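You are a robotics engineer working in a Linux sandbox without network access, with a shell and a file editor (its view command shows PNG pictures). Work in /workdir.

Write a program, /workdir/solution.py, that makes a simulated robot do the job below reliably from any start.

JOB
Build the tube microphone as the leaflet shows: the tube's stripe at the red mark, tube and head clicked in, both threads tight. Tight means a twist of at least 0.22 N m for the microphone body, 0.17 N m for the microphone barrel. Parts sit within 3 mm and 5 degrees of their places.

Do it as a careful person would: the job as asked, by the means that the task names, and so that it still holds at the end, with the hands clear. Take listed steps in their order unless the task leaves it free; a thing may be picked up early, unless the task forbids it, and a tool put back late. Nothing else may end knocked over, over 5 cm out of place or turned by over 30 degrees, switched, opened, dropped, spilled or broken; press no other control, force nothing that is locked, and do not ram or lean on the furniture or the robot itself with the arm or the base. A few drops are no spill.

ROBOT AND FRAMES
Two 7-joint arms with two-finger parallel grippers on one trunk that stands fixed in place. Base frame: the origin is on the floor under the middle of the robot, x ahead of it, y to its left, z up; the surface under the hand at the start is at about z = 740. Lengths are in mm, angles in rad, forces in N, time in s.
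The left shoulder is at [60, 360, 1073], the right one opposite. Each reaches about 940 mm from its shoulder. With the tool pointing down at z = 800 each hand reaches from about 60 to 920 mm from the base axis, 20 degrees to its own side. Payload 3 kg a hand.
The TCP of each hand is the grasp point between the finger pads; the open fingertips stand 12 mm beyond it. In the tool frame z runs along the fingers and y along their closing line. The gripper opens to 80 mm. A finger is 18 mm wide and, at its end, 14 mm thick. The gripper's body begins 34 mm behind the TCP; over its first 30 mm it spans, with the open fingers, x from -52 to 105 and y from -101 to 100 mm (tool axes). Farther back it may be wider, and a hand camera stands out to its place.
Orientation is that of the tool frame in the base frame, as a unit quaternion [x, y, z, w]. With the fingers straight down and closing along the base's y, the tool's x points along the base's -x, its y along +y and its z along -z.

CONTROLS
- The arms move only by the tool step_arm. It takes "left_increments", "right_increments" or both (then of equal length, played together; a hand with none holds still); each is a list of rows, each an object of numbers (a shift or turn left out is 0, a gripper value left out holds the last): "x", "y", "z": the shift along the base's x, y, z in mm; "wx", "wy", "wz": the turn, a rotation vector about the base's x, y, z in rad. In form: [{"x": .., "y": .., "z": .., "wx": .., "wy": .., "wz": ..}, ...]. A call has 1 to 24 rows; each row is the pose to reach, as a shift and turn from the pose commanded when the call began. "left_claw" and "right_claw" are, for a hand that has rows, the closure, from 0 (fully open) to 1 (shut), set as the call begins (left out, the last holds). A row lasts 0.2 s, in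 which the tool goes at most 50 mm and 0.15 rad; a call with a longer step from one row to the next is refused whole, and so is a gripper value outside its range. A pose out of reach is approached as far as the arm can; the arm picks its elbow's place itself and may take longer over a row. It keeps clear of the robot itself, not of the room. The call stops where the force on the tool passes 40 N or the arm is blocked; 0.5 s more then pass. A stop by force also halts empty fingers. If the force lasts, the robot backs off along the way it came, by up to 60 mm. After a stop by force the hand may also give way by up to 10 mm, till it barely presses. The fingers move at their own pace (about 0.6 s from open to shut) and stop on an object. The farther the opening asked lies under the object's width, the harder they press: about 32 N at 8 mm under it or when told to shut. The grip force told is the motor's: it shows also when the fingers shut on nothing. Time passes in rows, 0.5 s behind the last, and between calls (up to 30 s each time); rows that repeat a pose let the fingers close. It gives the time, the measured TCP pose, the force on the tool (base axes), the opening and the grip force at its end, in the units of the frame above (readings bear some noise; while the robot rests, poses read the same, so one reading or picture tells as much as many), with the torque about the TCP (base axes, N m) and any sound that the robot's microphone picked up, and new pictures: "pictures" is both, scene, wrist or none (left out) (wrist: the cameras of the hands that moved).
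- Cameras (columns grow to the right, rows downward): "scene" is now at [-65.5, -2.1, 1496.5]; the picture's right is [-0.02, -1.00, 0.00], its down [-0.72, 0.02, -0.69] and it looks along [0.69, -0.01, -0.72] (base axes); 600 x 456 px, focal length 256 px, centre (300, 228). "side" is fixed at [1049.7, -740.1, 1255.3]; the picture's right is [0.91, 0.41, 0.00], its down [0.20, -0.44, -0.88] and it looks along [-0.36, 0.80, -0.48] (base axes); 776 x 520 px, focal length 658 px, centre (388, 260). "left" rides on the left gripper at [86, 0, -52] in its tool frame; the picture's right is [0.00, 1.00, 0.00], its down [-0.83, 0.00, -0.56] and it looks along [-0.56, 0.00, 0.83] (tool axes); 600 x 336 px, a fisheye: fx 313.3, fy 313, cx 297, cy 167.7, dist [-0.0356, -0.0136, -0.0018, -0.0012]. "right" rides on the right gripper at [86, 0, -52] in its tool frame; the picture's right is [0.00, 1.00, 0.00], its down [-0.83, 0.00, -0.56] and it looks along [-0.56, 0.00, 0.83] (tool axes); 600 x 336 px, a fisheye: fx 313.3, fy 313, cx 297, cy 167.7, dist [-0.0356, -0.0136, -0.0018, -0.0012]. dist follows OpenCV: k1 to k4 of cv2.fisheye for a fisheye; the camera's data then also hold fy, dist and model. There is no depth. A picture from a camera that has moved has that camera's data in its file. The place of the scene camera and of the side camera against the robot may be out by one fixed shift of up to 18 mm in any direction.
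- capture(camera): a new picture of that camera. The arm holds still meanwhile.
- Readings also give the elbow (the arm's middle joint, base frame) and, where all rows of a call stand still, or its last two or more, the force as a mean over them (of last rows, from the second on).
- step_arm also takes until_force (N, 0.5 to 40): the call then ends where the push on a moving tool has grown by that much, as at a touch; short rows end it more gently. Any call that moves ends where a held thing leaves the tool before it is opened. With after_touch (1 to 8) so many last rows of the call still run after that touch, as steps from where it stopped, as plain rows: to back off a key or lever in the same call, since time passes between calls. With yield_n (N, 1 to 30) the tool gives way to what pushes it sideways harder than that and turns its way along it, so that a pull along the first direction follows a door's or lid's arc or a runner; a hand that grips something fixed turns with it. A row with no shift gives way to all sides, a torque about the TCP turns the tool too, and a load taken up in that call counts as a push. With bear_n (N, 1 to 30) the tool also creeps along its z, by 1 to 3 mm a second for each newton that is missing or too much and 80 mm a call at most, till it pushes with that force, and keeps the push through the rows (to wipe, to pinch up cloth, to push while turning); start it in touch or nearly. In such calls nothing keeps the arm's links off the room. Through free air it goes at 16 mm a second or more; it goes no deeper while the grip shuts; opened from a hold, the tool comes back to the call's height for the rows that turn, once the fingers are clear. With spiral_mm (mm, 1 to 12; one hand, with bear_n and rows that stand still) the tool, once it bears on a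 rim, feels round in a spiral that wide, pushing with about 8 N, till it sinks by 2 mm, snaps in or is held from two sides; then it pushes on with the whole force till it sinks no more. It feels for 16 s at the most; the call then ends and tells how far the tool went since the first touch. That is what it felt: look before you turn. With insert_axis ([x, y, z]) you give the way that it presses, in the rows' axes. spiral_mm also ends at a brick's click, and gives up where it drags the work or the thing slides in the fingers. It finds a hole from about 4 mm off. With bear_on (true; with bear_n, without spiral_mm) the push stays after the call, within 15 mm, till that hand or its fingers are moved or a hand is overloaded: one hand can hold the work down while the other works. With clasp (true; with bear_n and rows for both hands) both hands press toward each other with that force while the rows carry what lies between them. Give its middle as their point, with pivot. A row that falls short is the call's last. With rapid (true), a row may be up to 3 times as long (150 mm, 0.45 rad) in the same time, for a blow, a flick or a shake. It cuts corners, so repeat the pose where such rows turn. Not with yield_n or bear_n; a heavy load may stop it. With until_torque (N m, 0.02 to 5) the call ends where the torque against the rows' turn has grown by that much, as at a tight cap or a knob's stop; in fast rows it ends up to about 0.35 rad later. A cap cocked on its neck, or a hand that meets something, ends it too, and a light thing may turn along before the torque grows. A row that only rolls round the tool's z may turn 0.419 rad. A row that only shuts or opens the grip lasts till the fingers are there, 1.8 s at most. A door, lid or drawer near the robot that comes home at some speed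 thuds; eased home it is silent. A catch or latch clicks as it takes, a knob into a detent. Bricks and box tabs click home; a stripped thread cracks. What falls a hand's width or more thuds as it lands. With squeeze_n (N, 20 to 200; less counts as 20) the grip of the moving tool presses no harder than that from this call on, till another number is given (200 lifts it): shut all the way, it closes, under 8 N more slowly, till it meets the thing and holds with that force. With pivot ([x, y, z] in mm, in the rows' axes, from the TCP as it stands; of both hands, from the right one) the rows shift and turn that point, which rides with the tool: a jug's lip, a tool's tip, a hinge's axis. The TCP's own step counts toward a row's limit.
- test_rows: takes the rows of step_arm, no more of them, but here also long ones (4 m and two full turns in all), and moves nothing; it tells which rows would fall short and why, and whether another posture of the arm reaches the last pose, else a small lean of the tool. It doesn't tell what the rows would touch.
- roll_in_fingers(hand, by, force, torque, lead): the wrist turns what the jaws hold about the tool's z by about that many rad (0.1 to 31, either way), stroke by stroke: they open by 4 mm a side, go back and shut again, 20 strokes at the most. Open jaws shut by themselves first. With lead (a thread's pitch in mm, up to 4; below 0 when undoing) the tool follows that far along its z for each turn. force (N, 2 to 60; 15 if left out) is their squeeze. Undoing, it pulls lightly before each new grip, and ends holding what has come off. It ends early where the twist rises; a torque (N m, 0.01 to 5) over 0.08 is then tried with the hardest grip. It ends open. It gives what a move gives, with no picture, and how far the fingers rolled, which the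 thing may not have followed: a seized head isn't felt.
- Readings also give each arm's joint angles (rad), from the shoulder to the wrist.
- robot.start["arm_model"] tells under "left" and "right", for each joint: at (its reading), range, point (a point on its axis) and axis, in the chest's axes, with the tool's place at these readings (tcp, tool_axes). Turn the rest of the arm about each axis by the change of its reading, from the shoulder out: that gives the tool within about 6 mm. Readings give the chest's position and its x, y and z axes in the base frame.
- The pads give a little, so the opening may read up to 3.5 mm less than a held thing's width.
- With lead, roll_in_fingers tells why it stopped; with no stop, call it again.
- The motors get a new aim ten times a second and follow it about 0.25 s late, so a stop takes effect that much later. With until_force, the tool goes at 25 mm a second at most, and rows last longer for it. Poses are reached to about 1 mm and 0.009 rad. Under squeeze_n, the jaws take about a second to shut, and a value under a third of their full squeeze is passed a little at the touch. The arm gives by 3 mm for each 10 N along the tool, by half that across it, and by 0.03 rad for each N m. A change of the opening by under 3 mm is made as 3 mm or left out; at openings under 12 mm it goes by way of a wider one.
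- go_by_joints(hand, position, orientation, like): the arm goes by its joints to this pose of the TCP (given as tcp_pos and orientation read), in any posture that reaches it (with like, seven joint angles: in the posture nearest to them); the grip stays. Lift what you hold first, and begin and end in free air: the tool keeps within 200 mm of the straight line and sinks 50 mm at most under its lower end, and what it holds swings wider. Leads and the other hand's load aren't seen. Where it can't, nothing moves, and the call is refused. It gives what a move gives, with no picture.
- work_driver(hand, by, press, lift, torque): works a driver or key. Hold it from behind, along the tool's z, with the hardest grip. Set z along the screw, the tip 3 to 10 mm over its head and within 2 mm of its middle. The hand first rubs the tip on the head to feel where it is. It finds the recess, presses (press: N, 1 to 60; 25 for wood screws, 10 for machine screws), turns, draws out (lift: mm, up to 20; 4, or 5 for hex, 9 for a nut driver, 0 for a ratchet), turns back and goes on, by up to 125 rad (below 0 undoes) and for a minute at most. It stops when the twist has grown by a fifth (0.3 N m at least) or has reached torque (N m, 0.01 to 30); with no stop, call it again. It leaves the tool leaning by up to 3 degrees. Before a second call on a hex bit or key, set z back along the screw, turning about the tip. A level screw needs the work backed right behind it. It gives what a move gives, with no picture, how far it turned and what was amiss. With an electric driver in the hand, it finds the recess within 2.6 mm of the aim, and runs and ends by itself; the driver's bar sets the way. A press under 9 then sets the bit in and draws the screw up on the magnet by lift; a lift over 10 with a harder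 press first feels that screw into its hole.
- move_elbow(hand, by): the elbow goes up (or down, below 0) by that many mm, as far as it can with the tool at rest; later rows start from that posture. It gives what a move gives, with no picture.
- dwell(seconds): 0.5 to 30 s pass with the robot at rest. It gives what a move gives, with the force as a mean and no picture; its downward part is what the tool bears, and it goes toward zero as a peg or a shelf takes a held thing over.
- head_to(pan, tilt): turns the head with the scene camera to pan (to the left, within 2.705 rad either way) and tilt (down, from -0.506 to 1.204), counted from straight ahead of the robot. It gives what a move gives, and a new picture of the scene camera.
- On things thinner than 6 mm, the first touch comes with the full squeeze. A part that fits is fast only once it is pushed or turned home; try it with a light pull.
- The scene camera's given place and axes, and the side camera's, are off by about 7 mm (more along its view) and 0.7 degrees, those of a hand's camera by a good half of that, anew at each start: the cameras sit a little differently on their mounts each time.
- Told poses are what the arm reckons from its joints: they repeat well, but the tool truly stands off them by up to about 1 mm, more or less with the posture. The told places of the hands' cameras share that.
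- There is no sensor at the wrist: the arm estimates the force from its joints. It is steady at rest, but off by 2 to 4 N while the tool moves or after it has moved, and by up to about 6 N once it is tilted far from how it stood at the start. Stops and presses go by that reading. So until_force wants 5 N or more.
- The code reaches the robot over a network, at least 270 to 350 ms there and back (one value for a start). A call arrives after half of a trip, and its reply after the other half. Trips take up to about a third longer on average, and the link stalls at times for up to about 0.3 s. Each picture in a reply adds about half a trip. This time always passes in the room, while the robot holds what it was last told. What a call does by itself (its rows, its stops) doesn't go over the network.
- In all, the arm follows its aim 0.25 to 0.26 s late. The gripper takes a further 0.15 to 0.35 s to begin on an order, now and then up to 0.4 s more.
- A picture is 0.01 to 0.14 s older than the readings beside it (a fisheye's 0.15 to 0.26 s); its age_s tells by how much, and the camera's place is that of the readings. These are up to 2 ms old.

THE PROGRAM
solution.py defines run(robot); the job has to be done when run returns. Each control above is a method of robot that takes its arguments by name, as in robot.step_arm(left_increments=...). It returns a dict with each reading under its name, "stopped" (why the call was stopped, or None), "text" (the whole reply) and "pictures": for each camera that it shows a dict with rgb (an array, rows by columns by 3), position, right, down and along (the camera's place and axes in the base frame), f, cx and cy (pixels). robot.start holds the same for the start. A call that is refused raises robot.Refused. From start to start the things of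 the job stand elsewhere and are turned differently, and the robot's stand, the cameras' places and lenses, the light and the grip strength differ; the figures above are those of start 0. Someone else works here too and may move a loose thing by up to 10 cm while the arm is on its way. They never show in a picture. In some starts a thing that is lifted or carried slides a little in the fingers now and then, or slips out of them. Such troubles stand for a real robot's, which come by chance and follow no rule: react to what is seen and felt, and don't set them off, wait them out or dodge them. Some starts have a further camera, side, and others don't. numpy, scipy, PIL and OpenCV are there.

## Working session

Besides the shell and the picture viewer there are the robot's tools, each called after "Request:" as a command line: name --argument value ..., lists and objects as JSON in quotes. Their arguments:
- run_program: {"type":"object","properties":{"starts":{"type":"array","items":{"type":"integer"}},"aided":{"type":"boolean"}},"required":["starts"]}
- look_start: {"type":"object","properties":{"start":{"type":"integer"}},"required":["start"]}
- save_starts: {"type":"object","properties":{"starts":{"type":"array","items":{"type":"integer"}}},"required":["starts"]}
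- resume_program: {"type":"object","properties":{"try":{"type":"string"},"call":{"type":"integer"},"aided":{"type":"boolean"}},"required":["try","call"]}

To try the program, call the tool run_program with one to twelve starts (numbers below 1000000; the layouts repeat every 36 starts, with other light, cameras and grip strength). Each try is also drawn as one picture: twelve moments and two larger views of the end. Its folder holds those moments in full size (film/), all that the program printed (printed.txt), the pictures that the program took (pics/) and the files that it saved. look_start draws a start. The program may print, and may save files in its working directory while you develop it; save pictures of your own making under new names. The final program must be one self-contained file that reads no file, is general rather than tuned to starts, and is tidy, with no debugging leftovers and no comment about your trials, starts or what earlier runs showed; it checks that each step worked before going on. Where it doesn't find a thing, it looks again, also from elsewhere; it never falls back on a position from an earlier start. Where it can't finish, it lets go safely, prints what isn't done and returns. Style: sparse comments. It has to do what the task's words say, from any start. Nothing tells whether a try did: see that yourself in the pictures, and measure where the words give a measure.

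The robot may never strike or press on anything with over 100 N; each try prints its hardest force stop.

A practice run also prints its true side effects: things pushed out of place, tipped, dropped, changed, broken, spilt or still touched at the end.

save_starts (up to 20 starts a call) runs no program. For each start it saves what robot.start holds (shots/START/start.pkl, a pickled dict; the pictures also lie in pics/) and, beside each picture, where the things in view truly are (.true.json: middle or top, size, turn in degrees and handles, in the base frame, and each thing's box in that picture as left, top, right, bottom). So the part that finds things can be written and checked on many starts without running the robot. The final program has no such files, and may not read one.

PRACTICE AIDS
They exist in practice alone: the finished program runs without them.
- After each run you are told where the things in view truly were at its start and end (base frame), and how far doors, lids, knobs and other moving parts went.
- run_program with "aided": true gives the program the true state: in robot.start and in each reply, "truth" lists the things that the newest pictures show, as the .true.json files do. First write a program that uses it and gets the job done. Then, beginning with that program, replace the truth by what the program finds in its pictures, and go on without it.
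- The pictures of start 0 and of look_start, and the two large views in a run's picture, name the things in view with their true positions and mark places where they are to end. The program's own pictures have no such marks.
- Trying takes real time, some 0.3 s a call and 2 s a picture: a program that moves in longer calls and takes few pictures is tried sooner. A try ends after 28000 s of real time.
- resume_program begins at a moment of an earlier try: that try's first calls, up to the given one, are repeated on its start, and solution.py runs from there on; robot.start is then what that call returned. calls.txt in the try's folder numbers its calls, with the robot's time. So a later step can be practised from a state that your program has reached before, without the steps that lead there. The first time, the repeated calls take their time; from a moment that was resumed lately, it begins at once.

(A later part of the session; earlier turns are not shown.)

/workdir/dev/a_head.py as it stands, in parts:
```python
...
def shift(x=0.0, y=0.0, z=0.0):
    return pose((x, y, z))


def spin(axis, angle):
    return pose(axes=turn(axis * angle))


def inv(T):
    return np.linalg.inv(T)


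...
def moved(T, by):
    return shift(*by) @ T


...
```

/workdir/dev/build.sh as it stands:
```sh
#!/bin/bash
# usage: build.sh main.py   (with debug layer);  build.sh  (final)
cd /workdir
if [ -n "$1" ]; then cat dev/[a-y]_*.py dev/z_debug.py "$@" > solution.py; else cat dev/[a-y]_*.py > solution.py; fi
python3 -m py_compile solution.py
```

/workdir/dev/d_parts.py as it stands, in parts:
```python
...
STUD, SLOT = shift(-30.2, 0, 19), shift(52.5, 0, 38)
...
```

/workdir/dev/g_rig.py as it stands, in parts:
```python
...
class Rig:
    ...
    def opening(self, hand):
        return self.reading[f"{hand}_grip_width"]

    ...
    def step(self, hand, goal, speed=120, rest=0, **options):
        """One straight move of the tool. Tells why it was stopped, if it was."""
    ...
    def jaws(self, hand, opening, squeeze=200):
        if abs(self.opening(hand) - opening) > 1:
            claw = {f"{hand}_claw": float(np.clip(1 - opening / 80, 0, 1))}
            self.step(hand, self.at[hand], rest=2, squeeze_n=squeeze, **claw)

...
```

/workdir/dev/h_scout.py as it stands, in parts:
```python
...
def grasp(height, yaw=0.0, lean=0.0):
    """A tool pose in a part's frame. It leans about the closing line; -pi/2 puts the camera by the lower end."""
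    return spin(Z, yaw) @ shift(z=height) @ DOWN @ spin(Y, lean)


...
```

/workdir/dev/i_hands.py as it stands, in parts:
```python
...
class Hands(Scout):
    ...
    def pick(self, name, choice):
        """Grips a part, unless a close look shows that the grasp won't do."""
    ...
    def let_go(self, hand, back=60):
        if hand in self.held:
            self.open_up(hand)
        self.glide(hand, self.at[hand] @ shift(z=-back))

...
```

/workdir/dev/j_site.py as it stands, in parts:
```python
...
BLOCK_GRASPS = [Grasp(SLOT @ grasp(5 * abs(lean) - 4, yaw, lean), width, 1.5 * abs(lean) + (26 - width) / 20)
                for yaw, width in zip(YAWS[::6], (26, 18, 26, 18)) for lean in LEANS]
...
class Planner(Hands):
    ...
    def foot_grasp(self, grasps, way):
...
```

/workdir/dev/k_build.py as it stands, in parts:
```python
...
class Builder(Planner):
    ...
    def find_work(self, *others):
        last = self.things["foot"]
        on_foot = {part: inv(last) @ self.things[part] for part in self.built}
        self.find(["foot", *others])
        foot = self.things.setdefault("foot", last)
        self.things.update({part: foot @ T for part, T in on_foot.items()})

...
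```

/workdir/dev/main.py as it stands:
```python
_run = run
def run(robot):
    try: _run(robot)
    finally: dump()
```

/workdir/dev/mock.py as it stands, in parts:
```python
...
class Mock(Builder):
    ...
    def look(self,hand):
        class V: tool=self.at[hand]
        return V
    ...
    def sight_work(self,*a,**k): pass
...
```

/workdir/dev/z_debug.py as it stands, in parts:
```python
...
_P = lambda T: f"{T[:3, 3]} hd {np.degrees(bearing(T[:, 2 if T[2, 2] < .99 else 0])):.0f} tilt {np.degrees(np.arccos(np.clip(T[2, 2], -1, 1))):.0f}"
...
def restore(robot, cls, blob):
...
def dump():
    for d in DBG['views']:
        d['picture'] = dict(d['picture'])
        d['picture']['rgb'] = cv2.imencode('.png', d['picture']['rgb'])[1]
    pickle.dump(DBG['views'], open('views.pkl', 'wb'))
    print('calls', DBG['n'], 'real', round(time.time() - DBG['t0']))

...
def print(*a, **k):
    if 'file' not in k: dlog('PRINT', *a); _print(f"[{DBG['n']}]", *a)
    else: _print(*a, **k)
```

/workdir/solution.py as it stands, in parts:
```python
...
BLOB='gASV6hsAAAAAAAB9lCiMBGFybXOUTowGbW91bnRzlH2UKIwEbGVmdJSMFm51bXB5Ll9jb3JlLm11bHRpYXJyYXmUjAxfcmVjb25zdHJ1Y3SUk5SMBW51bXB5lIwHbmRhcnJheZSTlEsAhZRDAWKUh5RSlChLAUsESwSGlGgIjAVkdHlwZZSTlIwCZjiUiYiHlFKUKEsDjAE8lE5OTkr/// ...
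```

```bash
cd /workdir/dev; cat z_debug.py mock.py all.sh lg.sh; cut -c1-260 ../runs/035_start153/log.txt | head -120
```

```text
# ================================================================ DEBUG (dev only)
import pickle, time, re, copy
np.set_printoptions(precision=2, suppress=True, linewidth=200)
DBG = dict(n=0, views=[], log=None, truth={}, t0=time.time())
def dlog(*a):
    if DBG['log'] is None: DBG['log'] = open('log.txt', 'w')
    print(f"[{DBG['n']}]", *a, file=DBG['log'], flush=True)
_call = Rig.call
def _dcall(self, control, **k):
    try: r = _call(self, control, **k)
    except Refusal as e:
        dlog('REFUSED', e, k.get('hand'), np.array(k.get('like', 0)), 'from', self.joints(k.get('hand', 'left'))); DBG['refused'] = DBG.get('refused', 0) + 1; raise
    DBG['n'] += 1
    hand = k.get('hand') or k.get('camera') or ('left' if 'left_increments' in k else 'right')
    opts = {a: (round(b, 2) if isinstance(b, float) else b) for a, b in k.items() if not a.endswith('increments') and a not in ('position', 'like', 'orientation', 'hand', 'camera') and (a, b) != ('squeeze_n', 200)}
    rows = k.get(hand + '_increments')
    way = np.array([rows[-1].get(c, 0) for c in ('x', 'y', 'z', 'wx', 'wy', 'wz')]) if rows else ''
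    extra = [l for l in r['text'].split('\n') if not re.match(r'(left_|right_|time_s|chest|head pan)', l)] if control != 'capture' else []
    g = self.reading
    if not DBG.get('quiet') or r['stopped']: dlog(f"t{g['time_s']:.0f}", control, hand, way, opts, '->', np.array(g[hand + '_tcp_pos']), 'F', np.array(g[hand + '_ft_force']), 'M', np.array(g[hand + '_moment']), 'w', g[hand + '_grip_width'], g[hand + '_finger_force'], re.sub(r"\w+ joints allow[^]]*]|the commanded pose.*|stops so far: \d+, the hardest at \d+ N", '', ' '.join(extra)))
    for t in r.get('truth', ()):
        DBG['truth'][t['name']] = t
    return r
Rig.call = _dcall
_look = Rig.look
def _dlook(self, hand):
    v = _look(self, hand)
    v.n, v.fits = DBG['n'], []
    DBG['views'].append(dict(n=v.n, hand=hand, picture=v.picture, mount=v.mount, opening=v.opening, cast=v.cast, fits=v.fits,
                             things=dict(self.things), held=dict(self.held), at=dict(self.at), truth=dict(DBG['truth'])))
    return v
Rig.look = _dlook
_fit = fit
def fit(shape, T, views, freedom, frame=None, others=()):
    R, share = _fit(shape, T, views, freedom, frame, others)
    axes = np.eye(3) if frame is None else frame[:3, :3]
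    if len(views) == 1 and hasattr(views[0], 'fits'):
        name = next((n for n, s in SHAPES.items() if s is shape), 'group')
        v = views[0]
        v.fits.append((name, R, share, v.project(put(R, visible_outline(v, shape, R, others)[0])), __import__('sys')._getframe(1).f_code.co_name))
        if v.fits[-1][-1] != 'settle' and (v.fits[-1][-1] != '<lambda>' or freedom[4] + freedom[5] < 0.05):
            dlog('   fit', name, v.fits[-1][-1], f'{share:.2f}', 'at', R[:3, 3], 'moved', (R[:3, 3] - T[:3, 3]) @ axes, np.degrees(rotvec(R[:3, :3] @ T[:3, :3].T) @ axes))
    return R, share
def _wrap(cls, name, show=lambda self, r, a: ''):
    f = getattr(cls, name)
    def g(self, *a, **k):
        r = f(self, *a, **k)
        dlog('  ', name, *[x for x in a if isinstance(x, str)], show(self, r, a))
        return r
    setattr(cls, name, g)
_P = lambda T: f"{T[:3, 3]} hd {np.degrees(bearing(T[:, 2 if T[2, 2] < .99 else 0])):.0f} tilt {np.degrees(np.arccos(np.clip(T[2, 2], -1, 1))):.0f}"
_wrap(Search, 'best', lambda s, r, a: f'{s.name} q {r[1]:.2f} {_P(r[0])}')
_wrap(Scout, 'spot', lambda s, r, a: f'{r} {_P(s.things[a[0]])}')
_wrap(Hands, 'choose', lambda s, r, a: r and f'{r.hand} w{r.grasp.width} cost {r.grasp.cost:.2f}')
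_stripe = stripe_in
def stripe_in(p):
    r = _stripe(p); dlog('   stripe', np.degrees(r[0]).round(1), round(r[1], 2), [(round(np.degrees(a)), round(float(b), 2)) for a, b in (peak(x.filled(0)) for x in p)]); return r
def TR(name):
    t = DBG['truth'].get({'foot':'microphone foot','washer':'shock washer','ring':'tube damper ring','body':'microphone body','tube':'microphone tube','barrel':'microphone barrel','head':'capsule head','shield':'pop shield'}[name])
    return t and f"TRUE {name} {t['centre']} yaw {t['yaw']} tilt {t['tilt']} z {t['foot_top_z']}"
def checkpoint(job, tag):
    dlog('CHECKPOINT', tag)
    pickle.dump({k: v for k, v in job.__dict__.items() if k not in ('robot', 'reading', 'fences')} | dict(n=DBG['n'], fence_ends=[b.ends for b in job.fences], reading={k: v for k, v in job.reading.items() if k != 'pictures'}, arms=None, model={k: job.reading.get(k) for k in ('arm_model', 'chest position')}), open(f'cp_{DBG["n"]}_{tag}.pkl', 'wb'))
def restore(robot, cls, blob):
    import base64
    st = pickle.loads(base64.b64decode(blob))
    robot.start.update({k: v for k, v in st['model'].items() if k not in robot.start})
    job = cls(robot); DBG['n'] = st.pop('n')
    job.fences = [Box(*e) for e in st.pop('fence_ends')]
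    for k in ('arms', 'model', 'reading'): st.pop(k)
    job.__dict__.update(st)
    return job
def dump():
    for d in DBG['views']:
        d['picture'] = dict(d['picture'])
        d['picture']['rgb'] = cv2.imencode('.png', d['picture']['rgb'])[1]
    pickle.dump(DBG['views'], open('views.pkl', 'wb'))
    print('calls', DBG['n'], 'real', round(time.time() - DBG['t0']))

_wrap(Builder, 'height', lambda s, r, a: f'{s.held[a[0]][0]} {r:.1f}')
_wrap(Builder, 'stands_at', lambda s, r, a: f'{r:.1f} {TR(a[0])}')
_wrap(Planner, 'foot_move', lambda s, r, a: r and f'{_P(s.things["foot"])} -> {_P(r[0])} {r[1].hand} {r[1].grasp.cost:.2f}')
_wrap(Hands, 'put_down'); _wrap(Hands, 'hand_over')
_tw = Builder.twist
def _twist(self, hand):
    DBG['quiet'] = True; r = _tw(self, hand); DBG['quiet'] = False; DBG.setdefault('tw', []).append(r); return r
Builder.twist = _twist
_wrap(Builder, 'tighten', lambda s, r, a: f"{r} {DBG.pop('tw')}")
_persist = Builder.persist
def _dpersist(self, name, *a):
    checkpoint(self, name); r = _persist(self, name, *a); dlog('DONE', name, r, TR(name)); return r
_wrap(Scout, 'sight_work', lambda s, r, a: f"{_P(s.things['foot'])} {TR('foot')}")
_wrap(Hands, 'has_swung', lambda s, r, a: f"{r} {s.held[a[0]][0]} at {inv(s.held[a[0]][1])[:3, 3]} z {s.held[a[0]][1][:3, 2]} {TR(s.held[a[0]][0])}")
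_wrap(Builder, 'pluck_ring', lambda s, r, a: r)
Builder.persist = _dpersist
_print = print
def print(*a, **k):
    if 'file' not in k: dlog('PRINT', *a); _print(f"[{DBG['n']}]", *a)
    else: _print(*a, **k)
"""mock.py starts... : runs the whole flow kinematically with perfect sight"""
exec(open('/workdir/dev/off.py').read().split("if __name__")[0]); exec(open('/workdir/dev/top.py').read())
import traceback
class Mock(Builder):
    def call(self,control,**k):
        self.ncalls+=1; g=self.reading; stopped=None
        hand=k.get('hand') or ('left' if 'left_increments' in k else 'right'); arm=self.arms[hand]; q=self.joints(hand)
        if control=='go_by_joints': q=np.array(k['like'])
        elif control=='step_arm':
            T=arm.tool(q)
            for r in k[hand+'_increments']:
                G=pose(T[:3,3]+[r['x'],r['y'],r['z']],turn([r['wx'],r['wy'],r['wz']])@T[:3,:3])
                Q,ok=arm.solve(G,q,20)
                if not ok[0] or arm.ease(Q)[0]<-0.01 : self.notes.append(f'short {sys._getframe(2).f_code.co_name}/{sys._getframe(3).f_code.co_name}'); break
                q=Q[0]
            if hand+'_claw' in k:
                want=80*(1-k[hand+'_claw']); fr=sys._getframe(3)
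                g[hand+'_grip_width']=fr.f_locals['width']-1.5 if fr.f_code.co_name=='close_in' else want; g[hand+'_finger_force']=30*(fr.f_code.co_name=='close_in')
            if 'until_force' in k and k['until_force']>20: self.snapped=True
        elif control=='roll_in_fingers': stopped='twist'
        T=arm.tool(q); g[hand+'_joint angles']=q; g[hand+'_tcp_pos']=T[:3,3]; g[hand+'_orientation']=Rotation.from_matrix(T[:3,:3]).as_quat()
        return dict(stopped=stopped,text='')
    def look(self,hand):
        class V: tool=self.at[hand]
        return V
    def sight(self,hand,name):
        T=self.things[name]
        if name=='foot': self.things[name]=shift(*T[:2,3],TABLE)@spin(Z,bearing(T[:,0]))
        return True
    def has_swung(self,hand,view): return False
    def sight_work(self,*a,**k): pass
    def watch(self,h): return None,self.at[h]@self.held[h][1]
    def survey(self):
        for hand in HANDS:
            self.call('go_by_joints',hand=hand,like=self.joints(hand)); self.at[hand]=self.told(hand)
            self.glide(hand, moved(self.at[hand], max(1110 - self.at[hand][2, 3], 0) * Z))
        self.overview(STATIONS[0]); self.study_tube()
    def overview(self,st):
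        self.casts=dict.fromkeys(HANDS,0); return super().overview(st)
    def spot(self,*a): return True
    def find(self,names): pass
    def tighten(self,hand,w): return True
    def inspect(self,hand):
        if gap(*self.at.values())>200: self.face(hand)
        name,grip=self.held[hand]; now=self.joints(hand)[6]
        near,far=sorted(self.roll_range(hand),key=lambda e:abs(e-now))
        if abs(far-near)<5: self.notes.append(f'roll {name} {abs(far-near):.1f}')
        for roll in np.linspace(near,far,9) if name=='tube' else [np.clip(far,now-np.pi/2,now+np.pi/2)]: self.swing(hand,np.r_[self.joints(hand)[:6],roll])
        if name=='tube': self.held[hand]=name,grip@spin(Z,RNG.uniform(0,6.3))
    def find_mark(self,v): pass
    def stands_at(self,name,view):
        if sys._getframe(1).f_code.co_name=='on_seat': return np.inf
        self.things[name]=self.seat(name); return 0
    def put_down(self,hand,users=None):
        n=self.held[hand][0]; self.notes.append('fetch '+n); super().put_down(hand,users)
    def slide_foot(self,hand,site): self.notes.append('foot by '+('stud' if self.widths[hand]<12 else f'block{self.widths[hand]:.0f}')); super().slide_foot(hand,site)
    def persist(self,name,action,n):
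        k={'body':2,'shield':0,'barrel':1}.get(name)
        if os.environ.get('DROP') and k is not None:
            was=self.things.pop(name)[:2,3]
            while True:
                T=shift(*(was+RNG.normal(0,70,2)),TABLE)@spin(Z,RNG.uniform(0,6.3))@RESTS[name][k]
                if self.room(put(T,BULK[name][:,:3])).min()>10: break
            self.things[name]=T; self.notes.append(f'[{name} {T[:2,3].round()} {np.degrees(bearing(T[:,2])):.0f}]')
        try: action()
        except Trouble as e:
            self.notes.append(f'!!{name}: {e}'); cv2.imwrite(f'/tmp/top{self.s:02d}{name}.png',top(self,(),0.4,f'{self.s} {name}'))
            pickle.dump({k:v for k,v in self.__dict__.items() if k not in('robot','arms')},open(f'/tmp/fail{self.s}{name}.pkl','wb'))
            self.held={}
            if name!='foot': self.things[name]=self.seat(name); self.built.append(name)
        return True
def mock(s):
    w=world(s); j=Mock(w.robot); j.things=w.things; j.ncalls=0; j.notes=[]; j.s=s
    for n,p in MISSING.get(s,{}).items(): j.things[n]=p
    return j
MISSING={}
RNG=np.random.default_rng([int(os.environ.get('SEED',0)),int(sys.argv[1]) if len(sys.argv)>1 else 0])
if __name__=='__main__':
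  for s in map(int,sys.argv[1:]):
    t0=time.time(); j=mock(s); j.notes+=['no '+n for n in SEATS if n not in j.things]
    try: j.build(); j.withdraw()
    except Exception: j.notes.append(traceback.format_exc(-3))
    print(f'{s:2d}',round(time.time()-t0),j.ncalls,' | '.join(j.notes),flush=True)
#!/bin/bash
# all.sh script [starts...]
f=$1; shift; L=("$@"); [ ${#L[@]} = 0 ] && L=($(seq 0 35))
printf '%s\n' "${L[@]}" | OMP_NUM_THREADS=1 OPENBLAS_NUM_THREADS=1 xargs -P2 -n2 python3 $f | sort -n -s
#!/bin/bash
# lg.sh run [from] [to] : short log
d=$(ls -d /workdir/runs/*$1 | tail -1)
awk -F'[][]' -v a=${2:-0} -v b=${3:-99999} '$2>=a && $2<=b' $d/log.txt | grep -v "go_by_joints.*[0-9] *$" | grep -v "step_arm.*{} ->.*[0-9] *$" | grep -v "capture" | sed -E 's/ M \[[^]]*\]//; s/\[0\. 0\. 0\. 0\. 0\. 0\.\] //; s/the force on the tool changed by as much as was asked/felt/; s/ +/ /g' | cut -c1-${W:-330}
[30] t86 go_by_joints left  {} -> [ 667.8  416.  1077.8] F [-0.1 -0.4 -1.2] M [ 0.24  0.05 -0.09] w 79.9 0.0 
[31] t88 go_by_joints left  {} -> [ 400.5  518.8 1130.1] F [-0.3 -0.3 -0.3] M [ 0.31  0.14 -0.19] w 79.9 0.0 
[32] t91 step_arm right [0. 0. 0. 0. 0. 0.] {'right_claw': 0.47} -> [ 400.5 -520.4 1129.9] F [-1.1  0.7  0.2] M [-0.02 -0.21  0.15] w 42.2 0.0 
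[33] t94 go_by_joints right  {} -> [ 680.7 -369.7 1077.9] F [-1.6  1.1  0.3] M [-0.28 -0.27  0.12] w 42.2 0.0 
[34] t97 go_by_joints right  {} -> [771.3 -51.4 854.3] F [-1.6 -0.2  0.9] M [-0.01 -0.38  0.03] w 42.2 0.1 
[35] t97 capture right  {} -> [771.3 -51.4 854.3] F [-1.6 -0.2  0.9] M [-0.01 -0.38  0.03] w 42.2 0.1 
[35]    fit group <lambda> 0.83 at [766.69   3.62 739.49] moved [-1.91 -0.45 -0.51] [-0.    0.   -0.04]
[35]    sight_work [766.69   3.62 739.49] hd -85 tilt 0 TRUE foot [768.0, 1.0, 762.0] yaw -86.0 tilt 0 z [740.0, 785.0]
[36] t100 step_arm right [-0.07  2.85 -1.12  0.   -0.   -0.  ] {} -> [771.6 -48.  853.1] F [-0.9  0.3 -0.2] M [-0.05 -0.37  0.13] w 42.2 0.1 
[37] t101 step_arm right [ -0.   0. -40.   0.   0.   0.] {} -> [771.5 -47.8 813.3] F [ 0.1  1.5 -0.2] M [-0.26 -0.03  0.08] w 42.2 0.1 
[38] t101 capture right  {} -> [771.5 -47.8 813.3] F [ 0.1  1.5 -0.2] M [-0.26 -0.03  0.08] w 42.2 0.1 
[38]    fit group <lambda> 0.64 at [766.88   3.46 739.78] moved [ 0.17  0.18 -0.22] [-0.    0.   -0.34]
[38]    sight_work [766.88   3.46 739.78] hd -86 tilt 0 TRUE foot [768.0, 1.0, 762.0] yaw -86.0 tilt 0 z [740.0, 785.0]
[39] t103 step_arm right [-0.29 -1.15  0.85  0.   -0.   -0.01] {} -> [771.3 -49.2 813.6] F [-0.2  1.6 -0.6] M [-0.27 -0.03  0.09] w 42.2 0.1 
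[40] t104 step_arm right [0. 0. 0. 0. 0. 0.] {} -> [771.2 -49.2 813.6] F [-0.3  1.6 -0.5] M [-0.26 -0.05  0.1 ] w 42.2 0.0 
[41] t105 step_arm right [ -0.   0. -15.   0.   0.   0.] {} -> [771.4 -49.1 798.7] F [-0.2  1.9  0.4] M [-0.21 -0.17  0.17] w 42.2 0.1 
[42] t107 step_arm right [ -0.   0. -25.   0.   0.   0.] {'until_force': 12} -> [771.  -49.2 773.3] F [0.1 0.3 0.2] M [-0.02 -0.18  0.  ] w 42.2 0.0 
[43] t109 step_arm right [0. 0. 0. 0. 0. 0.] {'right_claw': 0.82} -> [771.2 -49.2 773.7] F [0.1 1.  0. ] M [-0.15 -0.26  0.17] w 25.9 29.0 
[44] t111 step_arm right [-69.02   3.84   0.22  -0.    -0.    -0.31] {} -> [704.4 -48.9 771.2] F [ 4.9 -4.2 -0.1] M [-0.03 -0.29 -0.71] w 26.6 28.8 
[45] t114 step_arm right [0. 0. 0. 0. 0. 0.] {'right_claw': 0.47} -> [704.4 -48.8 771.3] F [-0.4  1.   0.2] M [-0.19 -0.13 -0.05] w 41.8 0.1 
[46] t115 step_arm right [-0. -0. 60.  0.  0.  0.] {} -> [701.7 -45.4 833.4] F [-0.5  0.6  0.5] M [-0.02 -0.2   0.07] w 41.8 0.0 
[47] t115 capture right  {} -> [701.7 -45.4 833.4] F [-0.5  0.6  0.5] M [-0.02 -0.2   0.07] w 41.8 0.0 
[47]    fit group <lambda> 0.50 at [717.62   0.14 739.99] moved [ 4.84  4.8  -0.01] [ 0.   -0.   -2.06]
[47]    sight_work [720.3    0.83 739.45] hd -108 tilt 0 TRUE foot [720.0, -2.0, 762.0] yaw -108.0 tilt 0 z [740.0, 785.0]
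[47] PRINT L220 from [767.29   1.75 740.  ] hd -85 tilt 0 to [714.09   5.97 740.  ] hd -104 tilt 0 got [720.3    0.83 739.45] hd -108 tilt 0 dw 0.7 26
[48] t127 go_by_joints right  {} -> [703.7 -49.2 853.4] F [-0.2  0.7 -0.4] M [-0.11 -0.14  0.16] w 41.8 0.1 
[49] t127 capture right  {} -> [703.7 -49.2 853.4] F [-0.2  0.7 -0.4] M [-0.11 -0.14  0.16] w 41.8 0.1 
[49]    fit group <lambda> 0.71 at [719.84   0.46 739.44] moved [ 0.49 -0.32 -0.56] [-0.    0.    0.07]
[49]    sight_work [719.84   0.46 739.44] hd -108 tilt 0 TRUE foot [720.0, -2.0, 762.0] yaw -108.0 tilt 0 z [740.0, 785.0]
[50] t129 step_arm right [-0.13 -0.21 -0.16 -0.   -0.    0.  ] {} -> [703.8 -49.1 853.4] F [0.1 0.1 0. ] M [-0.07 -0.08  0.15] w 41.8 0.0 
[51] t130 step_arm right [  0.   0. -40.   0.   0.   0.] {} -> [704.1 -49.4 813.5] F [-1.1  1.1  1.3] M [-0.13 -0.1   0.1 ] w 41.8 0.1 
[52] t130 capture right  {} -> [704.1 -49.4 813.5] F [-1.1  1.1  1.3] M [-0.13 -0.1   0.1 ] w 41.8 0.1 
[52]    fit group <lambda> 0.61 at [720.05   1.02 739.77] moved [-0.59  0.02 -0.23] [-0.   -0.   -0.07]
[52]    sight_work [720.05   1.02 739.77] hd -108 tilt 0 TRUE foot [720.0, -2.0, 762.0] yaw -108.0 tilt 0 z [740.0, 785.0]
[53] t132 step_arm right [-0.06  0.54  0.09 -0.   -0.   -0.01] {} -> [703.9 -49.5 813.4] F [-1.   1.3  0.1] M [-0.13 -0.11  0.14] w 41.8 0.1 
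[54] t133 step_arm right [0. 0. 0. 0. 0. 0.] {} -> [704.  -49.5 813.4] F [-1.   1.2  0.1] M [-0.12 -0.1   0.13] w 41.8 0.1 
[55] t134 step_arm right [ -0.  -0. -15.   0.   0.   0.] {} -> [703.6 -48.7 798.9] F [1.4 1.4 0.2] M [-0.07  0.22  0.14] w 41.8 0.0 
[56] t137 step_arm right [ -0.  -0. -25.   0.   0.   0.] {'until_force': 12} -> [703.7 -48.6 773.1] F [0.  1.3 0.2] M [ 0.02 -0.15  0.21] w 41.8 0.1 
[57] t138 step_arm right [0. 0. 0. 0. 0. 0.] {'right_claw': 0.82} -> [703.7 -48.7 773.2] F [0.1 1.2 0.6] M [-0.18 -0.26  0.17] w 25.9 29.3 
[58] t140 step_arm right [ 69.36 -11.28  -0.32  -0.    -0.     0.32] {} -> [716.1 -50.6 771.5] F [ 4.6  0.  -0.3] M [0.07 0.   0.07] w 25.9 29.0   stopped in row 3 (right hand): the force on the tool passed its limit at 46 N (the readings are from after the st
[59] t142 step_arm right [0. 0. 0. 0. 0. 0.] {'right_claw': 0.47} -> [715.9 -49.7 771.3] F [-1.2  0.1  2.3] M [-0.02 -0.14  0.19] w 41.8 0.2  
[60] t143 step_arm right [ 0.02  0.17 60.    0.    0.    0.  ] {} -> [715.1 -50.3 830.5] F [-0.1  0.7  0.7] M [-0.12 -0.19  0.13] w 42.2 0.0  
[61] t143 capture right  {} -> [715.1 -50.3 830.5] F [-0.1  0.7  0.7] M [-0.12 -0.19  0.13] w 42.2 0.0 
[61]    fit group <lambda> 0.16 at [773.92  -8.96 740.02] moved [1.33 0.93 0.02] [-0.    0.   -0.92]
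[62] t156 go_by_joints right  {} -> [ 645.6 -360.6 1050.5] F [-0.2  0.9  0.7] M [-0.27 -0.11  0.26] w 42.2 0.0 
[63] t158 go_by_joints right  {} -> [ 400.  -519.8 1129.9] F [ 0.2  1.1 -0.7] M [-0.07 -0.06  0.04] w 42.2 0.1 
[64] t161 go_by_joints left  {} -> [ 457.8  433.6 1107.1] F [ 1.  -0.3  0.7] M [ 0.08  0.31 -0.12] w 79.9 0.1 
[65] t163 go_by_joints left  {} -> [ 490.3  335.4 1080.3] F [-1.3 -0.1  0.5] M [ 0.35  0.18 -0.21] w 79.9 0.0 
[66] t163 capture left  {} -> [ 490.3  335.4 1080.3] F [-1.3 -0.1  0.5] M [ 0.35  0.18 -0.21] w 79.9 0.0 
[67] t166 go_by_joints left  {} -> [ 490.3   40.1 1079.8] F [-0.8 -0.1  0.7] M [ 0.43 -0.08 -0.06] w 79.9 0.2 
[68] t166 capture left  {} -> [ 490.3   40.1 1079.8] F [-0.8 -0.1  0.7] M [ 0.43 -0.08 -0.06] w 79.9 0.2 
[69] t171 go_by_joints left  {} -> [ 605.3   48.1 1050.2] F [ 0.   0.2 -0.2] M [ 0.23  0.03 -0.17] w 79.9 0.2 
[70] t174 go_by_joints left  {} -> [ 685.2   39.2 1070. ] F [-0.2  1.5 -0.5] M [-0.05  0.11 -0.21] w 79.9 0.0 
[71] t174 capture left  {} -> [ 685.2   39.2 1070. ] F [-0.2  1.5 -0.5] M [-0.05  0.11 -0.21] w 79.9 0.0 
[72] t177 go_by_joints left  {} -> [ 685.1  336.3 1070.2] F [ 0.7 -0.5 -0.8] M [ 0.    0.18 -0.28] w 79.9 0.0 
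[73] t177 capture left  {} -> [ 685.1  336.3 1070.2] F [ 0.7 -0.5 -0.8] M [ 0.    0.18 -0.28] w 79.9 0.0 
[74] t179 go_by_joints left  {} -> [ 565.6  452.9 1097.2] F [-0.6  0.2  0.3] M [ 0.22 -0.1  -0.12] w 79.9 0.1 
[75] t181 go_by_joints left  {} -> [ 400.3  519.8 1130.4] F [ 0.5 -0.1 -0.9] M [ 0.08  0.06 -0.33] w 79.9 0.1 
[76] t183 go_by_joints right  {} -> [ 491.2 -335.5 1079.9] F [ 0.1  0.8 -0.1] M [-0.39 -0.02  0.07] w 42.2 0.1 
[77] t183 capture right  {} -> [ 491.2 -335.5 1079.9] F [ 0.1  0.8 -0.1] M [-0.39 -0.02  0.07] w 42.2 0.1 
[78] t186 go_by_joints right  {} -> [ 490.6  -39.3 1080. ] F [-0.8  1.8 -0.1] M [-0.2  -0.12  0.24] w 42.2 0.2 
[79] t186 capture right  {} -> [ 490.6  -39.3 1080. ] F [-0.8  1.8 -0.1] M [-0.2  -0.12  0.24] w 42.2 0.2 
[80] t190 go_by_joints right  {} -> [596.9 -37.1 995.8] F [-1.6  1.2  1. ] M [-0.24 -0.34 -0.02] w 42.2 0.1 
[81] t193 go_by_joints right  {} -> [ 684.9  -39.6 1070. ] F [-0.2 -0.2 -0.8] M [-0.17 -0.14  0.05] w 42.2 0.0 
[82] t193 capture right  {} -> [ 684.9  -39.6 1070. ] F [-0.2 -0.2 -0.8] M [-0.17 -0.14  0.05] w 42.2 0.0 
[83] t196 go_by_joints right  {} -> [ 684.9 -336.2 1070.9] F [1.2 0.2 0.3] M [-0.36  0.15  0.06] w 42.2 0.0 
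[84] t196 capture right  {} -> [ 684.9 -336.2 1070.9] F [1.2 0.2 0.3] M [-0.36  0.15  0.06] w 42.2 0.0 
[84]    best foot q 0.68 [727.47  -2.86 740.  ] hd -104 tilt 0
[84] PRINT L220 from [720.3    0.83 739.45] hd -108 tilt 0 to [772.99  -7.62 739.45] hd -90 tilt 0 got [727.47  -2.86 740.  ] hd -104 tilt 0 dw 0.0 26
[85] t209 go_by_joints right  {} -> [ 566.2 -452.2 1097.3] F [-0.9  0.1 -0.1] M [-0.07 -0.11  0.14] w 42.2 0.1 
[86] t211 go_by_joints right  {} -> [ 400.7 -519.4 1129.9] F [-1.2  1.9  0. ] M [-0.31 -0.26  0.05] w 42.2 0.1 
[87] t213 step_arm left [0. 0. 0. 0. 0. 0.] {'left_claw': 0.47} -> [ 400.   520.1 1130.4] F [-0.2 -0.2 -1.3] M [0.1  0.14 0.06] w 42.2 0.1  
[88] t216 go_by_joints left  {} -> [ 679.4  320.6 1077.3] F [-0.8  0.1  0.6] M [ 0.05  0.13 -0.13] w 42.2 0.0 
[89] t219 go_by_joints left  {} -> [715.1 -53.2 854.9] F [-1.3  0.7 -0.2] M [ 0.04 -0.08 -0.13] w 42.2 0.0 
[90] t219 capture left  {} -> [715.1 -53.2 854.9] F [-1.3  0.7 -0.2] M [ 0.04 -0.08 -0.13] w 42.2 0.0 
[90]    fit group <lambda> 0.93 at [727.15  -2.54 739.67] moved [-0.23 -0.39 -0.33] [-0.    0.    0.11]
[90]    sight_work [727.15  -2.54 739.67] hd -103 tilt 0 TRUE foot [728.0, -4.0, 762.0] yaw -104.0 tilt 0 z [740.0, 785.0]
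[91] t221 step_arm left [ 0.23 -1.03 -1.04 -0.    0.    0.  ] {} -> [715.2 -55.1 853.3] F [-1.   0.8  0.2] M [-0.02  0.11 -0.35] w 42.2 0.0  
[92] t223 step_arm left [  0.   0. -40.   0.   0.   0.] {} -> [715.  -54.8 813.2] F [-0.2 -0.3  1.3] M [ 0.07 -0.09  0.06] w 42.2 0.0  
[93] t223 capture left  {} -> [715.  -54.8 813.2] F [-0.2 -0.3  1.3] M [ 0.07 -0.09  0.06] w 42.2 0.0 
[93]    fit group <lambda> 0.87 at [727.39  -3.   740.08] moved [0.39 0.35 0.08] [-0.   0.  -0.1]
[93]    sight_work [727.39  -3.   740.08] hd -104 tilt 0 TRUE foot [728.0, -4.0, 762.0] yaw -104.0 tilt 0 z [740.0, 785.0]
[94] t225 step_arm left [ 0.7   0.17  0.64  0.01  0.   -0.  ] {} -> [716.2 -55.  813.9] F [-0.4 -0.2  1.2] M [0.15 0.04 0.03] w 42.2 0.1  
[95] t226 step_arm left [0. 0. 0. 0. 0. 0.] {} -> [716.2 -54.7 813.7] F [-0.4 -0.3  1. ] M [0.16 0.03 0.02] w 42.2 0.1  
[96] t227 step_arm left [ -0.   0. -15.   0.   0.   0.] {} -> [716.4 -55.1 799.9] F [ 0.9 -0.7  0.3] M [ 0.07  0.09 -0.28] w 42.2 0.0  
[97] t229 step_arm left [ -0.   0. -25.   0.   0.   0.] {'until_force': 12} -> [716.1 -54.7 774. ] F [-0.1 -0.9  0.2] M [ 0.16  0.09 -0.12] w 42.2 0.0  
[98] t231 step_arm left [0. 0. 0. 0. 0. 0.] {'left_claw': 0.82} -> [715.7 -54.6 773.6] F [-1.5 -0.5  0. ] M [ 0.24 -0.11 -0.09] w 25.9 29.0  
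[99] t233 step_arm left [-60.81  34.7   -0.08  -0.     0.    -0.56] {} -> [656.  -20.2 771.3] F [ 2.9 -2.1  0.5] M [0.58 0.41 0.19] w 25.9 28.6  
[100] t234 step_arm left [0. 0. 0. 0. 0. 0.] {'left_claw': 0.47} -> [654.9 -19.7 773.5] F [-0.3  0.5  0.3] M [ 0.16  0.17 -0.02] w 42.2 0.2  
[101] t236 step_arm left [ 0.  0. 60.  0.  0.  0.] {} -> [655.2 -19.5 833.3] F [-0.7 -1.  -0.5] M [ 0.21 -0.02 -0.17] w 42.2 0.0  
[102] t236 capture left  {} -> [655.2 -19.5 833.3] F [-0.7 -1.  -0.5] M [ 0.21 -0.02 -0.17] w 42.2 0.0 
[102]    fit group <lambda> 0.95 at [690.95  16.12 739.86] moved [ 1.5   0.28 -0.14] [-0.  -0.  -0.1]
[102]    sight_work [690.95  16.12 739.86] hd -136 tilt 0 TRUE foot [691.0, 15.0, 762.0] yaw -136.0 tilt 0 z [740.0, 785.0]
[102] PRINT L125 from [727.47  -2.86 740.  ] hd -104 tilt 0 to [691.83  17.37 740.  ] hd -136 tilt 0 got [690.95  16.12 739.86] hd -136 tilt 0 dw 0.0 26
[103] t238 go_by_joints left  {} -> [652.9 -20.5 854. ] F [-0.7 -0.5 -1.4] M [ 0.17 -0.01 -0.12] w 42.2 0.0 
[104] t238 capture left  {} -> [652.9 -20.5 854. ] F [-0.7 -0.5 -1.4] M [ 0.17 -0.01 -0.12] w 42.2 0.0 
[104]    fit group <lambda> 0.92 at [691.11  16.69 739.65] moved [-0.51 -0.3  -0.35] [-0.    0.    0.06]
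[104]    sight_work [691.11  16.69 739.65] hd -136 tilt 0 TRUE foot [691.0, 15.0, 762.0] yaw -136.0 tilt 0 z [740.0, 785.0]
[105] t241 step_arm left [ 0.09  0.06 -0.82 -0.   -0.    0.  ] {} -> [653.8 -20.6 852.9] F [-0.9 -0.3 -1. ] M [ 0.07 -0.01 -0.13] w 42.2 0.1  
[106] t242 step_arm left [  0.   0. -40.   0.   0.   0.] {} -> [653.8 -20.8 812.7] F [-1.4  0.4 -0.1] M [0.09 0.1  0.09] w 42.2 0.1  
[107] t242 capture left  {} -> [653.8 -20.8 812.7] F [-1.4  0.4 -0.1] M [0.09 0.1  0.09] w 42.2 0.1 
[107]    fit group <lambda> 0.91 at [690.85  15.83 740.29] moved [0.78 0.43 0.29] [-0.   -0.   -0.11]
[107]    sight_work [690.85  15.83 740.29] hd -136 tilt 0 TRUE foot [691.0, 15.0, 762.0] yaw -136.0 tilt 0 z [740.0, 785.0]
[108] t244 step_arm left [-0.03 -0.43  1.02 -0.   -0.    0.  ] {} -> [653.7 -20.7 814.2] F [-1.2  0.5 -0.5] M [0.08 0.08 0.11] w 42.2 0.2  
[109] t245 step_arm left [0. 0. 0. 0. 0. 0.] {} -> [653.6 -20.6 814. ] F [-1.2  0.4 -0.5] M [0.11 0.07 0.11] w 42.2 0.0  
[110] t246 step_arm left [ -0.  -0. -15.   0.   0.   0.] {} -> [654.  -21.  799.7] F [-1.3  0.1 -0.5] M [-0.05  0.08  0.04] w 42.2 0.1  
[111] t248 step_arm left [ -0.  -0. -25.   0.   0.   0.] {'until_force': 12} -> [653.4 -21.4 773.6] F [-1.6 -0.6  0.7] M [ 0.35 -0.05 -0.18] w 42.2 0.1  
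[112] t250 step_arm left [0. 0. 0. 0. 0. 0.] {'left_claw': 0.82} -> [653.4 -21.5 773.8] F [-1.9 -0.7  0.7] M [ 0.35 -0.13 -0.38] w 25.9 29.0  
[113] t251 step_arm left [ 60.96 -34.4   -0.43   0.    -0.     0.56] {} -> [664.6 -29.7 771.2] F [ 0.6 -2.1 -0.3] M [ 0.18  0.17 -0.38] w 26.3 28.5   stopped in row 3 (left hand): the force on the tool passed its limit at 40 N (the readings are from after the 
[114] t253 step_arm left [0. 0. 0. 0. 0. 0.] {'left_claw': 0.47} -> [663.5 -29.5 771.1] F [-1.6 -0.8 -0.3] M [ 0.09 -0.21 -0.14] w 42.2 0.0  
[115] t255 step_arm left [ 0.11  0.05 60.    0.    0.    0.  ] {} -> [663.3 -29.4 831.1] F [-0.7 -0.2  0.4] M [ 0.32  0.09 -0.26] w 42.2 0.0  
[116] t255 capture left  {} -> [663.3 -29.4 831.1] F [-0.7 -0.2  0.4] M [ 0.32  0.09 -0.26] w 42.2 0.0 
[116]    fit group <lambda> 0.14 at [719.64  -4.9  740.03] moved [ 2.34 -6.55  0.03] [-0.   -0.    0.41]
[117] t267 go_by_joints left  {} -> [ 632.4  171.4 1001.9] F [-0.6 -0.5  0.2] M [-0.09 -0.1  -0.04] w 42.2 0.1 
[118] t269 go_by_joints left  {} -> [ 490.5  335.8 1080.2] F [-1.1  0.4 -0.4] M [ 0.32 -0.11 -0.04] w 42.2 0.0 
[119] t269 capture left  {} -> [ 490.5  335.8 1080.2] F [-1.1  0.4 -0.4] M [ 0.32 -0.11 -0.04] w 42.2 0.0 
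[120] t272 go_by_joints left  {} -> [ 490.5   39.5 1080. ] F [-0.3  0.9  0.9] M [ 0.02  0.13 -0.06] w 42.2 0.1 
[121] t272 capture left  {} -> [ 490.5   39.5 1080. ] F [-0.3  0.9  0.9] M [ 0.02  0.13 -0.06] w 42.2 0.1 
[122] t276 go_by_joints left  {} -> [ 603.1   44.  1031. ] F [-0.2 -0.6 -0.3] M [ 0.15  0.06 -0.11] w 42.2 0.0 
[123] t279 go_by_joints left  {} -> [ 685.2   39.  1070. ] F [ 0.6 -0.6 -0.8] M [ 0.16  0.21 -0.19] w 42.2 0.1 
```

```bash
cd /workdir/dev; cat > main_r.py <<'EOF'
def run(robot):
    job = restore(robot, Builder, BLOB); self = job
    def drag(grasps, handle, end, tag, lift):
        here = self.things["foot"]
        goal = end(here @ handle) @ inv(handle)
        c = self.foot_grasp(grasps, [here, here, goal]); hand = c.hand
        self.pick("foot", c)
        G = inv(self.held[hand][1]); stopped = None
        try:
            self.step(hand, moved(self.at[hand], lift * Z), 60, rest=2)
            stopped = self.step(hand, moved(goal @ G, lift * Z), 60, rest=2)
            self.step(hand, moved(self.at[hand], -lift * Z), 60)
        except Trouble as e: print(e)
        r = self.reading; w = self.opening(hand) - self.widths[hand]
        self.held.pop(hand, None); self.things["foot"] = self.at[hand] @ inv(G)
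        self.jaws(hand, c.opening); self.let_go(hand)
        try: self.sight_work(self.look(hand), pivot=handle)
        except Trouble: self.find_work()
        print(tag, lift, 'from', _P(here), 'to', _P(goal), 'got', _P(self.things["foot"]), 'dw', round(w, 1), c.grasp.width, hand, stopped)
    try:
        for lift in (3, 5):
            for s in (-1, 1):
                drag(BLOCK_GRASPS, SLOT, lambda T: T @ shift(-125) @ spin(Z, s * 0.6) @ shift(125), "turn", lift)
            for s in (1, -1):
                drag(BLOCK_GRASPS, SLOT, lambda T: T @ shift(x=50 * s), f"along", lift)
            for s in (1, -1):
                drag(BLOCK_GRASPS, SLOT, lambda T: T @ spin(Z, -s * 0.2) @ shift(50 * s, -50 * s) @ spin(Z, -s * 0.2), f"diag", lift)
    finally:
        dump()
EOF
cd /workdir; ls runs/022_start153/*.pkl; dev/resume.sh dev/main_r.py runs/022_start153/cp_29_foot.pkl; cat dev/resume.sh; nproc
```

```text
runs/022_start153/cp_29_foot.pkl
runs/022_start153/views.pkl
#!/bin/bash
# usage: resume.sh main.py checkpoint.pkl
cd /workdir; dev/build.sh $1; echo "BLOB='$(base64 -w0 $2)'" >> solution.py
2
```

Request:
resume_program --try "022_start153" --call 29 --aided true

```text
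start 153: the program crashed; ended at 229 s after 81 calls; force stops 0; side effects: none; picture: runs/036_start153/film.png
truly, at the start (base frame, mm): microphone foot middle [768.0, 1.0, 762.0], turned -86.0 degrees; shock washer middle [677.0, -182.0, 747.0], turned 158.0 degrees; tube damper ring middle [754.0, -157.0, 746.0], turned -82.0 degrees; pop shield middle [590.0, 332.0, 852.0], turned 90.0 degrees; microphone body middle [542.0, -41.0, 764.0], turned 86.0 degrees; microphone tube middle [801.0, 160.0, 756.0], turned -35.0 degrees; microphone barrel middle [593.0, -328.0, 766.0], turned 76.0 degrees; capsule head middle [748.0, 295.0, 765.0], turned -139.0 degrees; leaflet middle [368.0, -16.0, 873.0], turned 89.0 degrees; drum head middle [440.0, -655.0, 809.0], turned -90.0 degrees
truly, at the end (base frame, mm): microphone foot middle [767.0, -19.0, 762.0], turned -87.0 degrees; shock washer middle [677.0, -182.0, 747.0], turned 158.0 degrees; tube damper ring middle [754.0, -157.0, 746.0], turned -82.0 degrees; pop shield middle [590.0, 332.0, 852.0], turned 90.0 degrees; microphone body middle [542.0, -41.0, 764.0], turned 86.0 degrees; microphone tube middle [801.0, 160.0, 756.0], turned -35.0 degrees; microphone barrel middle [593.0, -328.0, 766.0], turned 76.0 degrees; capsule head middle [748.0, 295.0, 765.0], turned -139.0 degrees; leaflet middle [368.0, -16.0, 873.0], turned 89.0 degrees
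[49] turn 3 from [767.29   1.75 740.  ] hd -85 tilt 0 to [725.47  11.1  740.  ] hd -120 tilt 0 got [723.41   7.09 739.36] hd -120 tilt 0 dw 0.0 26 right None
[65] turn 3 from [723.41   7.09 739.36] hd -120 tilt 0 to [765.14  -2.67 739.36] hd -86 tilt 0 got [765.09  -5.96 739.57] hd -86 tilt 0 dw 0.0 26 right None
[81] along 3 from [765.09  -5.96 739.57] hd -86 tilt 0 to [768.43 -55.85 739.57] hd -86 tilt 0 got [766.35 -46.05 740.06] hd -86 tilt 0 dw 0.0 26 right None
[97] along 3 from [766.35 -46.05 740.06] hd -86 tilt 0 to [762.93   3.83 740.06] hd -86 tilt 0 got [770.63 -97.9  739.63] hd 94 tilt 0 dw 0.0 26 right None
[110] calls 110 real 109
Traceback (most recent call last):
  File "solution.py", line 1999, in run
    drag(BLOCK_GRASPS, SLOT, lambda T: T @ spin(Z, -s * 0.2) @ shift(50 * s, -50 * s) @ spin(Z, -s * 0.2), f"diag", lift)
    ~~~~^^^^^^^^^^^^^^^^^^^^^^^^^^^^^^^^^^^^^^^^^^^^^^^^^^^^^^^^^^^^^^^^^^^^^^^^^^^^^^^^^^^^^^^^^^^^^^^^^^^^^^^^^^^^^^^^^
  File "solution.py", line 1979, in drag
    self.pick("foot", c)
    ~~~~~~~~~^^^^^^^^^^^
  File "solution.py", line 1283, in pick
    self.close_in(hand, name, G, choice.grasp.width, T)
    ~~~~~~~~~~~~~^^^^^^^^^^^^^^^^^^^^^^^^^^^^^^^^^^^^^^
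  File "solution.py", line 1263, in close_in
    raise Trouble(f"the fingers didn't get hold of the {name}")
<run_path>.Trouble: the fingers didn't get hold of the foot
```

```bash
cd /workdir/dev; grep -v "go_by_joints" ../runs/036_start153/log.txt | awk -F'[][]' '$2>=42' | sed -E 's/ +/ /g' | cut -c1-230 | grep -v "capture" | awk -F'[][]' '($2>=43&&$2<=49)||($2>=59&&$2<=65)||($2>=75&&$2<=83)||($2>=90&&$2<=99)'
```

```text
[43] t108 step_arm right [0. 0. 0. 0. 0. 0.] {'right_claw': 0.82} -> [771.2 -47.9 773.8] F [-0.4 1.7 1.2] M [-0.14 -0.14 0.14] w 25.9 29.0 
[44] t110 step_arm right [0. 0. 3. 0. 0. 0.] {} -> [771.1 -47.9 773.8] F [ 4.1 3.5 -3.3] M [-0.21 0.23 0.21] w 25.9 28.8 
[45] t112 step_arm right [-71.46 13.71 0.05 0. -0. -0.6 ] {} -> [698.5 -36.2 771.7] F [-4.6 -1.7 -2.5] M [-0.16 -0.61 0.16] w 25.9 28.9 
[46] t114 step_arm right [ 0. 0. -3. 0. 0. 0.] {} -> [698.5 -36.2 771.7] F [-3.3 -3.4 -0.8] M [-0.13 0.36 -0.03] w 25.9 28.7 
[47] t116 step_arm right [0. 0. 0. 0. 0. 0.] {'right_claw': 0.47} -> [698.5 -36.2 771.7] F [-0.5 1.2 -0.8] M [-0.14 -0.15 0.11] w 42.2 0.1 
[48] t118 step_arm right [-0. -0. 60. 0. 0. 0.] {} -> [700.1 -33.9 833. ] F [ 0.2 -0.3 0.7] M [ 0.06 -0.04 -0.06] w 42.2 0.1 
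[49] fit group <lambda> 0.76 at [723.41 7.09 739.36] moved [ 4.5 0.2 -0.64] [-0. -0. -0.56]
[49] sight_work [723.41 7.09 739.36] hd -120 tilt 0 TRUE foot [723.0, 4.0, 762.0] yaw -120.0 tilt 0 z [740.0, 785.0]
[49] PRINT turn 3 from [767.29 1.75 740. ] hd -85 tilt 0 to [725.47 11.1 740. ] hd -120 tilt 0 got [723.41 7.09 739.36] hd -120 tilt 0 dw 0.0 26 right None
[59] t132 step_arm right [0. 0. 0. 0. 0. 0.] {'right_claw': 0.82} -> [696.5 -38.8 773.3] F [-0.9 -2.4 0.8] M [-0.18 -0.21 0.15] w 25.9 29.3 
[60] t133 step_arm right [0. 0. 3. 0. 0. 0.] {} -> [696.5 -38.8 773.3] F [ 0.6 -1.4 -4.1] M [-0.4 -0.34 0.04] w 25.9 28.9 
[61] t136 step_arm right [ 72.14 -17.12 -0.31 -0. 0. 0.6 ] {} -> [768.4 -56. 772.3] F [ 0.9 -2.6 -1.5] M [ 0.05 -0.27 0.07] w 25.9 28.8 
[62] t137 step_arm right [ 0. 0. -3. 0. 0. 0.] {} -> [769.4 -56.4 773. ] F [-5.1 -3.9 0.9] M [-0.21 0.21 0.24] w 25.9 29.4 
[63] t139 step_arm right [0. 0. 0. 0. 0. 0.] {'right_claw': 0.47} -> [769.3 -56.7 773.4] F [0.3 0.5 0.8] M [-0.15 -0.05 0.27] w 42.2 0.1 
[64] t141 step_arm right [ 0. 0. 60. 0. 0. 0.] {} -> [768.8 -55.9 833.4] F [-0.2 0.3 -0.2] M [ 0. -0.1 0.12] w 42.2 0.0 
[65] fit group <lambda> 0.65 at [765.09 -5.96 739.57] moved [ 3.28 -0.28 -0.43] [-0. -0. -0.2]
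[65] sight_work [765.09 -5.96 739.57] hd -86 tilt 0 TRUE foot [766.0, -9.0, 762.0] yaw -86.0 tilt 0 z [740.0, 785.0]
[65] PRINT turn 3 from [723.41 7.09 739.36] hd -120 tilt 0 to [765.14 -2.67 739.36] hd -86 tilt 0 got [765.09 -5.96 739.57] hd -86 tilt 0 dw 0.0 26 right None
[75] t154 step_arm right [0. 0. 0. 0. 0. 0.] {'right_claw': 0.82} -> [768.9 -57.9 773.2] F [1. 1.6 0.7] M [-0.16 -0.04 0.19] w 25.9 28.9 
[76] t156 step_arm right [0. 0. 3. 0. 0. 0.] {} -> [767.9 -58.6 773.3] F [-2.2 1.3 -2.7] M [-0.56 0.48 -0.14] w 25.9 29.1 
[77] t158 step_arm right [ 3.47 -50.63 -0.25 -0. -0. 0. ] {} -> [ 770.9 -105.2 773.1] F [-2.3 6.9 -1.4] M [-0.53 0.52 0.13] w 25.9 28.8 
[78] t159 step_arm right [ 0. 0. -3. 0. 0. 0.] {} -> [ 770.9 -105.2 773.1] F [-5.6 5.8 -1.2] M [-0.3 0.44 0.26] w 25.9 28.7 
[79] t161 step_arm right [0. 0. 0. 0. 0. 0.] {'right_claw': 0.47} -> [ 770.9 -105.3 773.1] F [0.1 0.3 0.8] M [-0.08 0.01 0.23] w 42.2 0.1 
[80] t163 step_arm right [-0. 0. 60. 0. 0. 0.] {} -> [ 772.1 -108.9 832.8] F [0.3 0.8 0.6] M [-0.27 -0.07 0.11] w 42.2 0.0 
[81] fit group <lambda> 0.64 at [766.35 -46.05 740.06] moved [-9.91 -1.42 0.06] [0. 0. 0.1]
[81] sight_work [766.35 -46.05 740.06] hd -86 tilt 0 TRUE foot [767.0, -47.0, 762.0] yaw -86.0 tilt 0 z [740.0, 785.0]
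[81] PRINT along 3 from [765.09 -5.96 739.57] hd -86 tilt 0 to [768.43 -55.85 739.57] hd -86 tilt 0 got [766.35 -46.05 740.06] hd -86 tilt 0 dw 0.0 26 right None
[83] fit group <lambda> 0.76 at [766.25 -43.89 739.51] moved [-2.17 0.05 -0.49] [-0. 0. 0.02]
[83] sight_work [766.25 -43.89 739.51] hd -86 tilt 0 TRUE foot [767.0, -47.0, 762.0] yaw -86.0 tilt 0 z [740.0, 785.0]
[90] t175 step_arm right [ -0. 0. -25. 0. 0. 0.] {'until_force': 12} -> [770.3 -95.8 773.2] F [ 0.7 -0.6 -0.4] M [ 0.15 -0.07 0.16] w 42.2 0.0 
[91] t177 step_arm right [0. 0. 0. 0. 0. 0.] {'right_claw': 0.82} -> [770.2 -95.9 773. ] F [-0.7 -1. -0.4] M [ 0.27 -0.33 0.06] w 25.9 29.0 
[92] t178 step_arm right [0. 0. 3. 0. 0. 0.] {} -> [770.2 -95.9 773.1] F [ 2.7 0.4 -7.3] M [0.01 0.14 0.01] w 25.9 28.9 
[93] t180 step_arm right [-2.94 47.25 0.46 0. -0. 0. ] {} -> [768.3 -53. 774.7] F [ 0.3 -7.7 0.1] M [-0.1 -0.44 -0.01] w 25.9 29.4 
[94] t181 step_arm right [ 0. 0. -3. 0. 0. 0.] {} -> [768.3 -53. 774.7] F [ -4.6 -10.1 0.7] M [-0.21 0.2 0.1 ] w 25.9 28.9 
[95] t184 step_arm right [0. 0. 0. 0. 0. 0.] {'right_claw': 0.47} -> [768.2 -52.9 774.7] F [-0.3 1. -0.4] M [-0.21 -0.13 0.12] w 42.2 0.1 
[96] t185 step_arm right [-0. -0. 60. 0. 0. 0.] {} -> [767.3 -48.4 833.2] F [-0.7 0.4 -1.2] M [-0.09 -0.12 0.1 ] w 42.2 0.0 
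[97] fit group <lambda> 0.37 at [763.93 7.54 739.79] moved [-3.64 1.25 -0.21] [ 0. -0. -0.2]
[97] sight_work [770.63 -97.9 739.63] hd 94 tilt 0 TRUE foot [767.0, -19.0, 762.0] yaw -87.0 tilt 0 z [740.0, 785.0]
[97] PRINT along 3 from [766.35 -46.05 740.06] hd -86 tilt 0 to [762.93 3.83 740.06] hd -86 tilt 0 got [770.63 -97.9 739.63] hd 94 tilt 0 dw 0.0 26 right None
```

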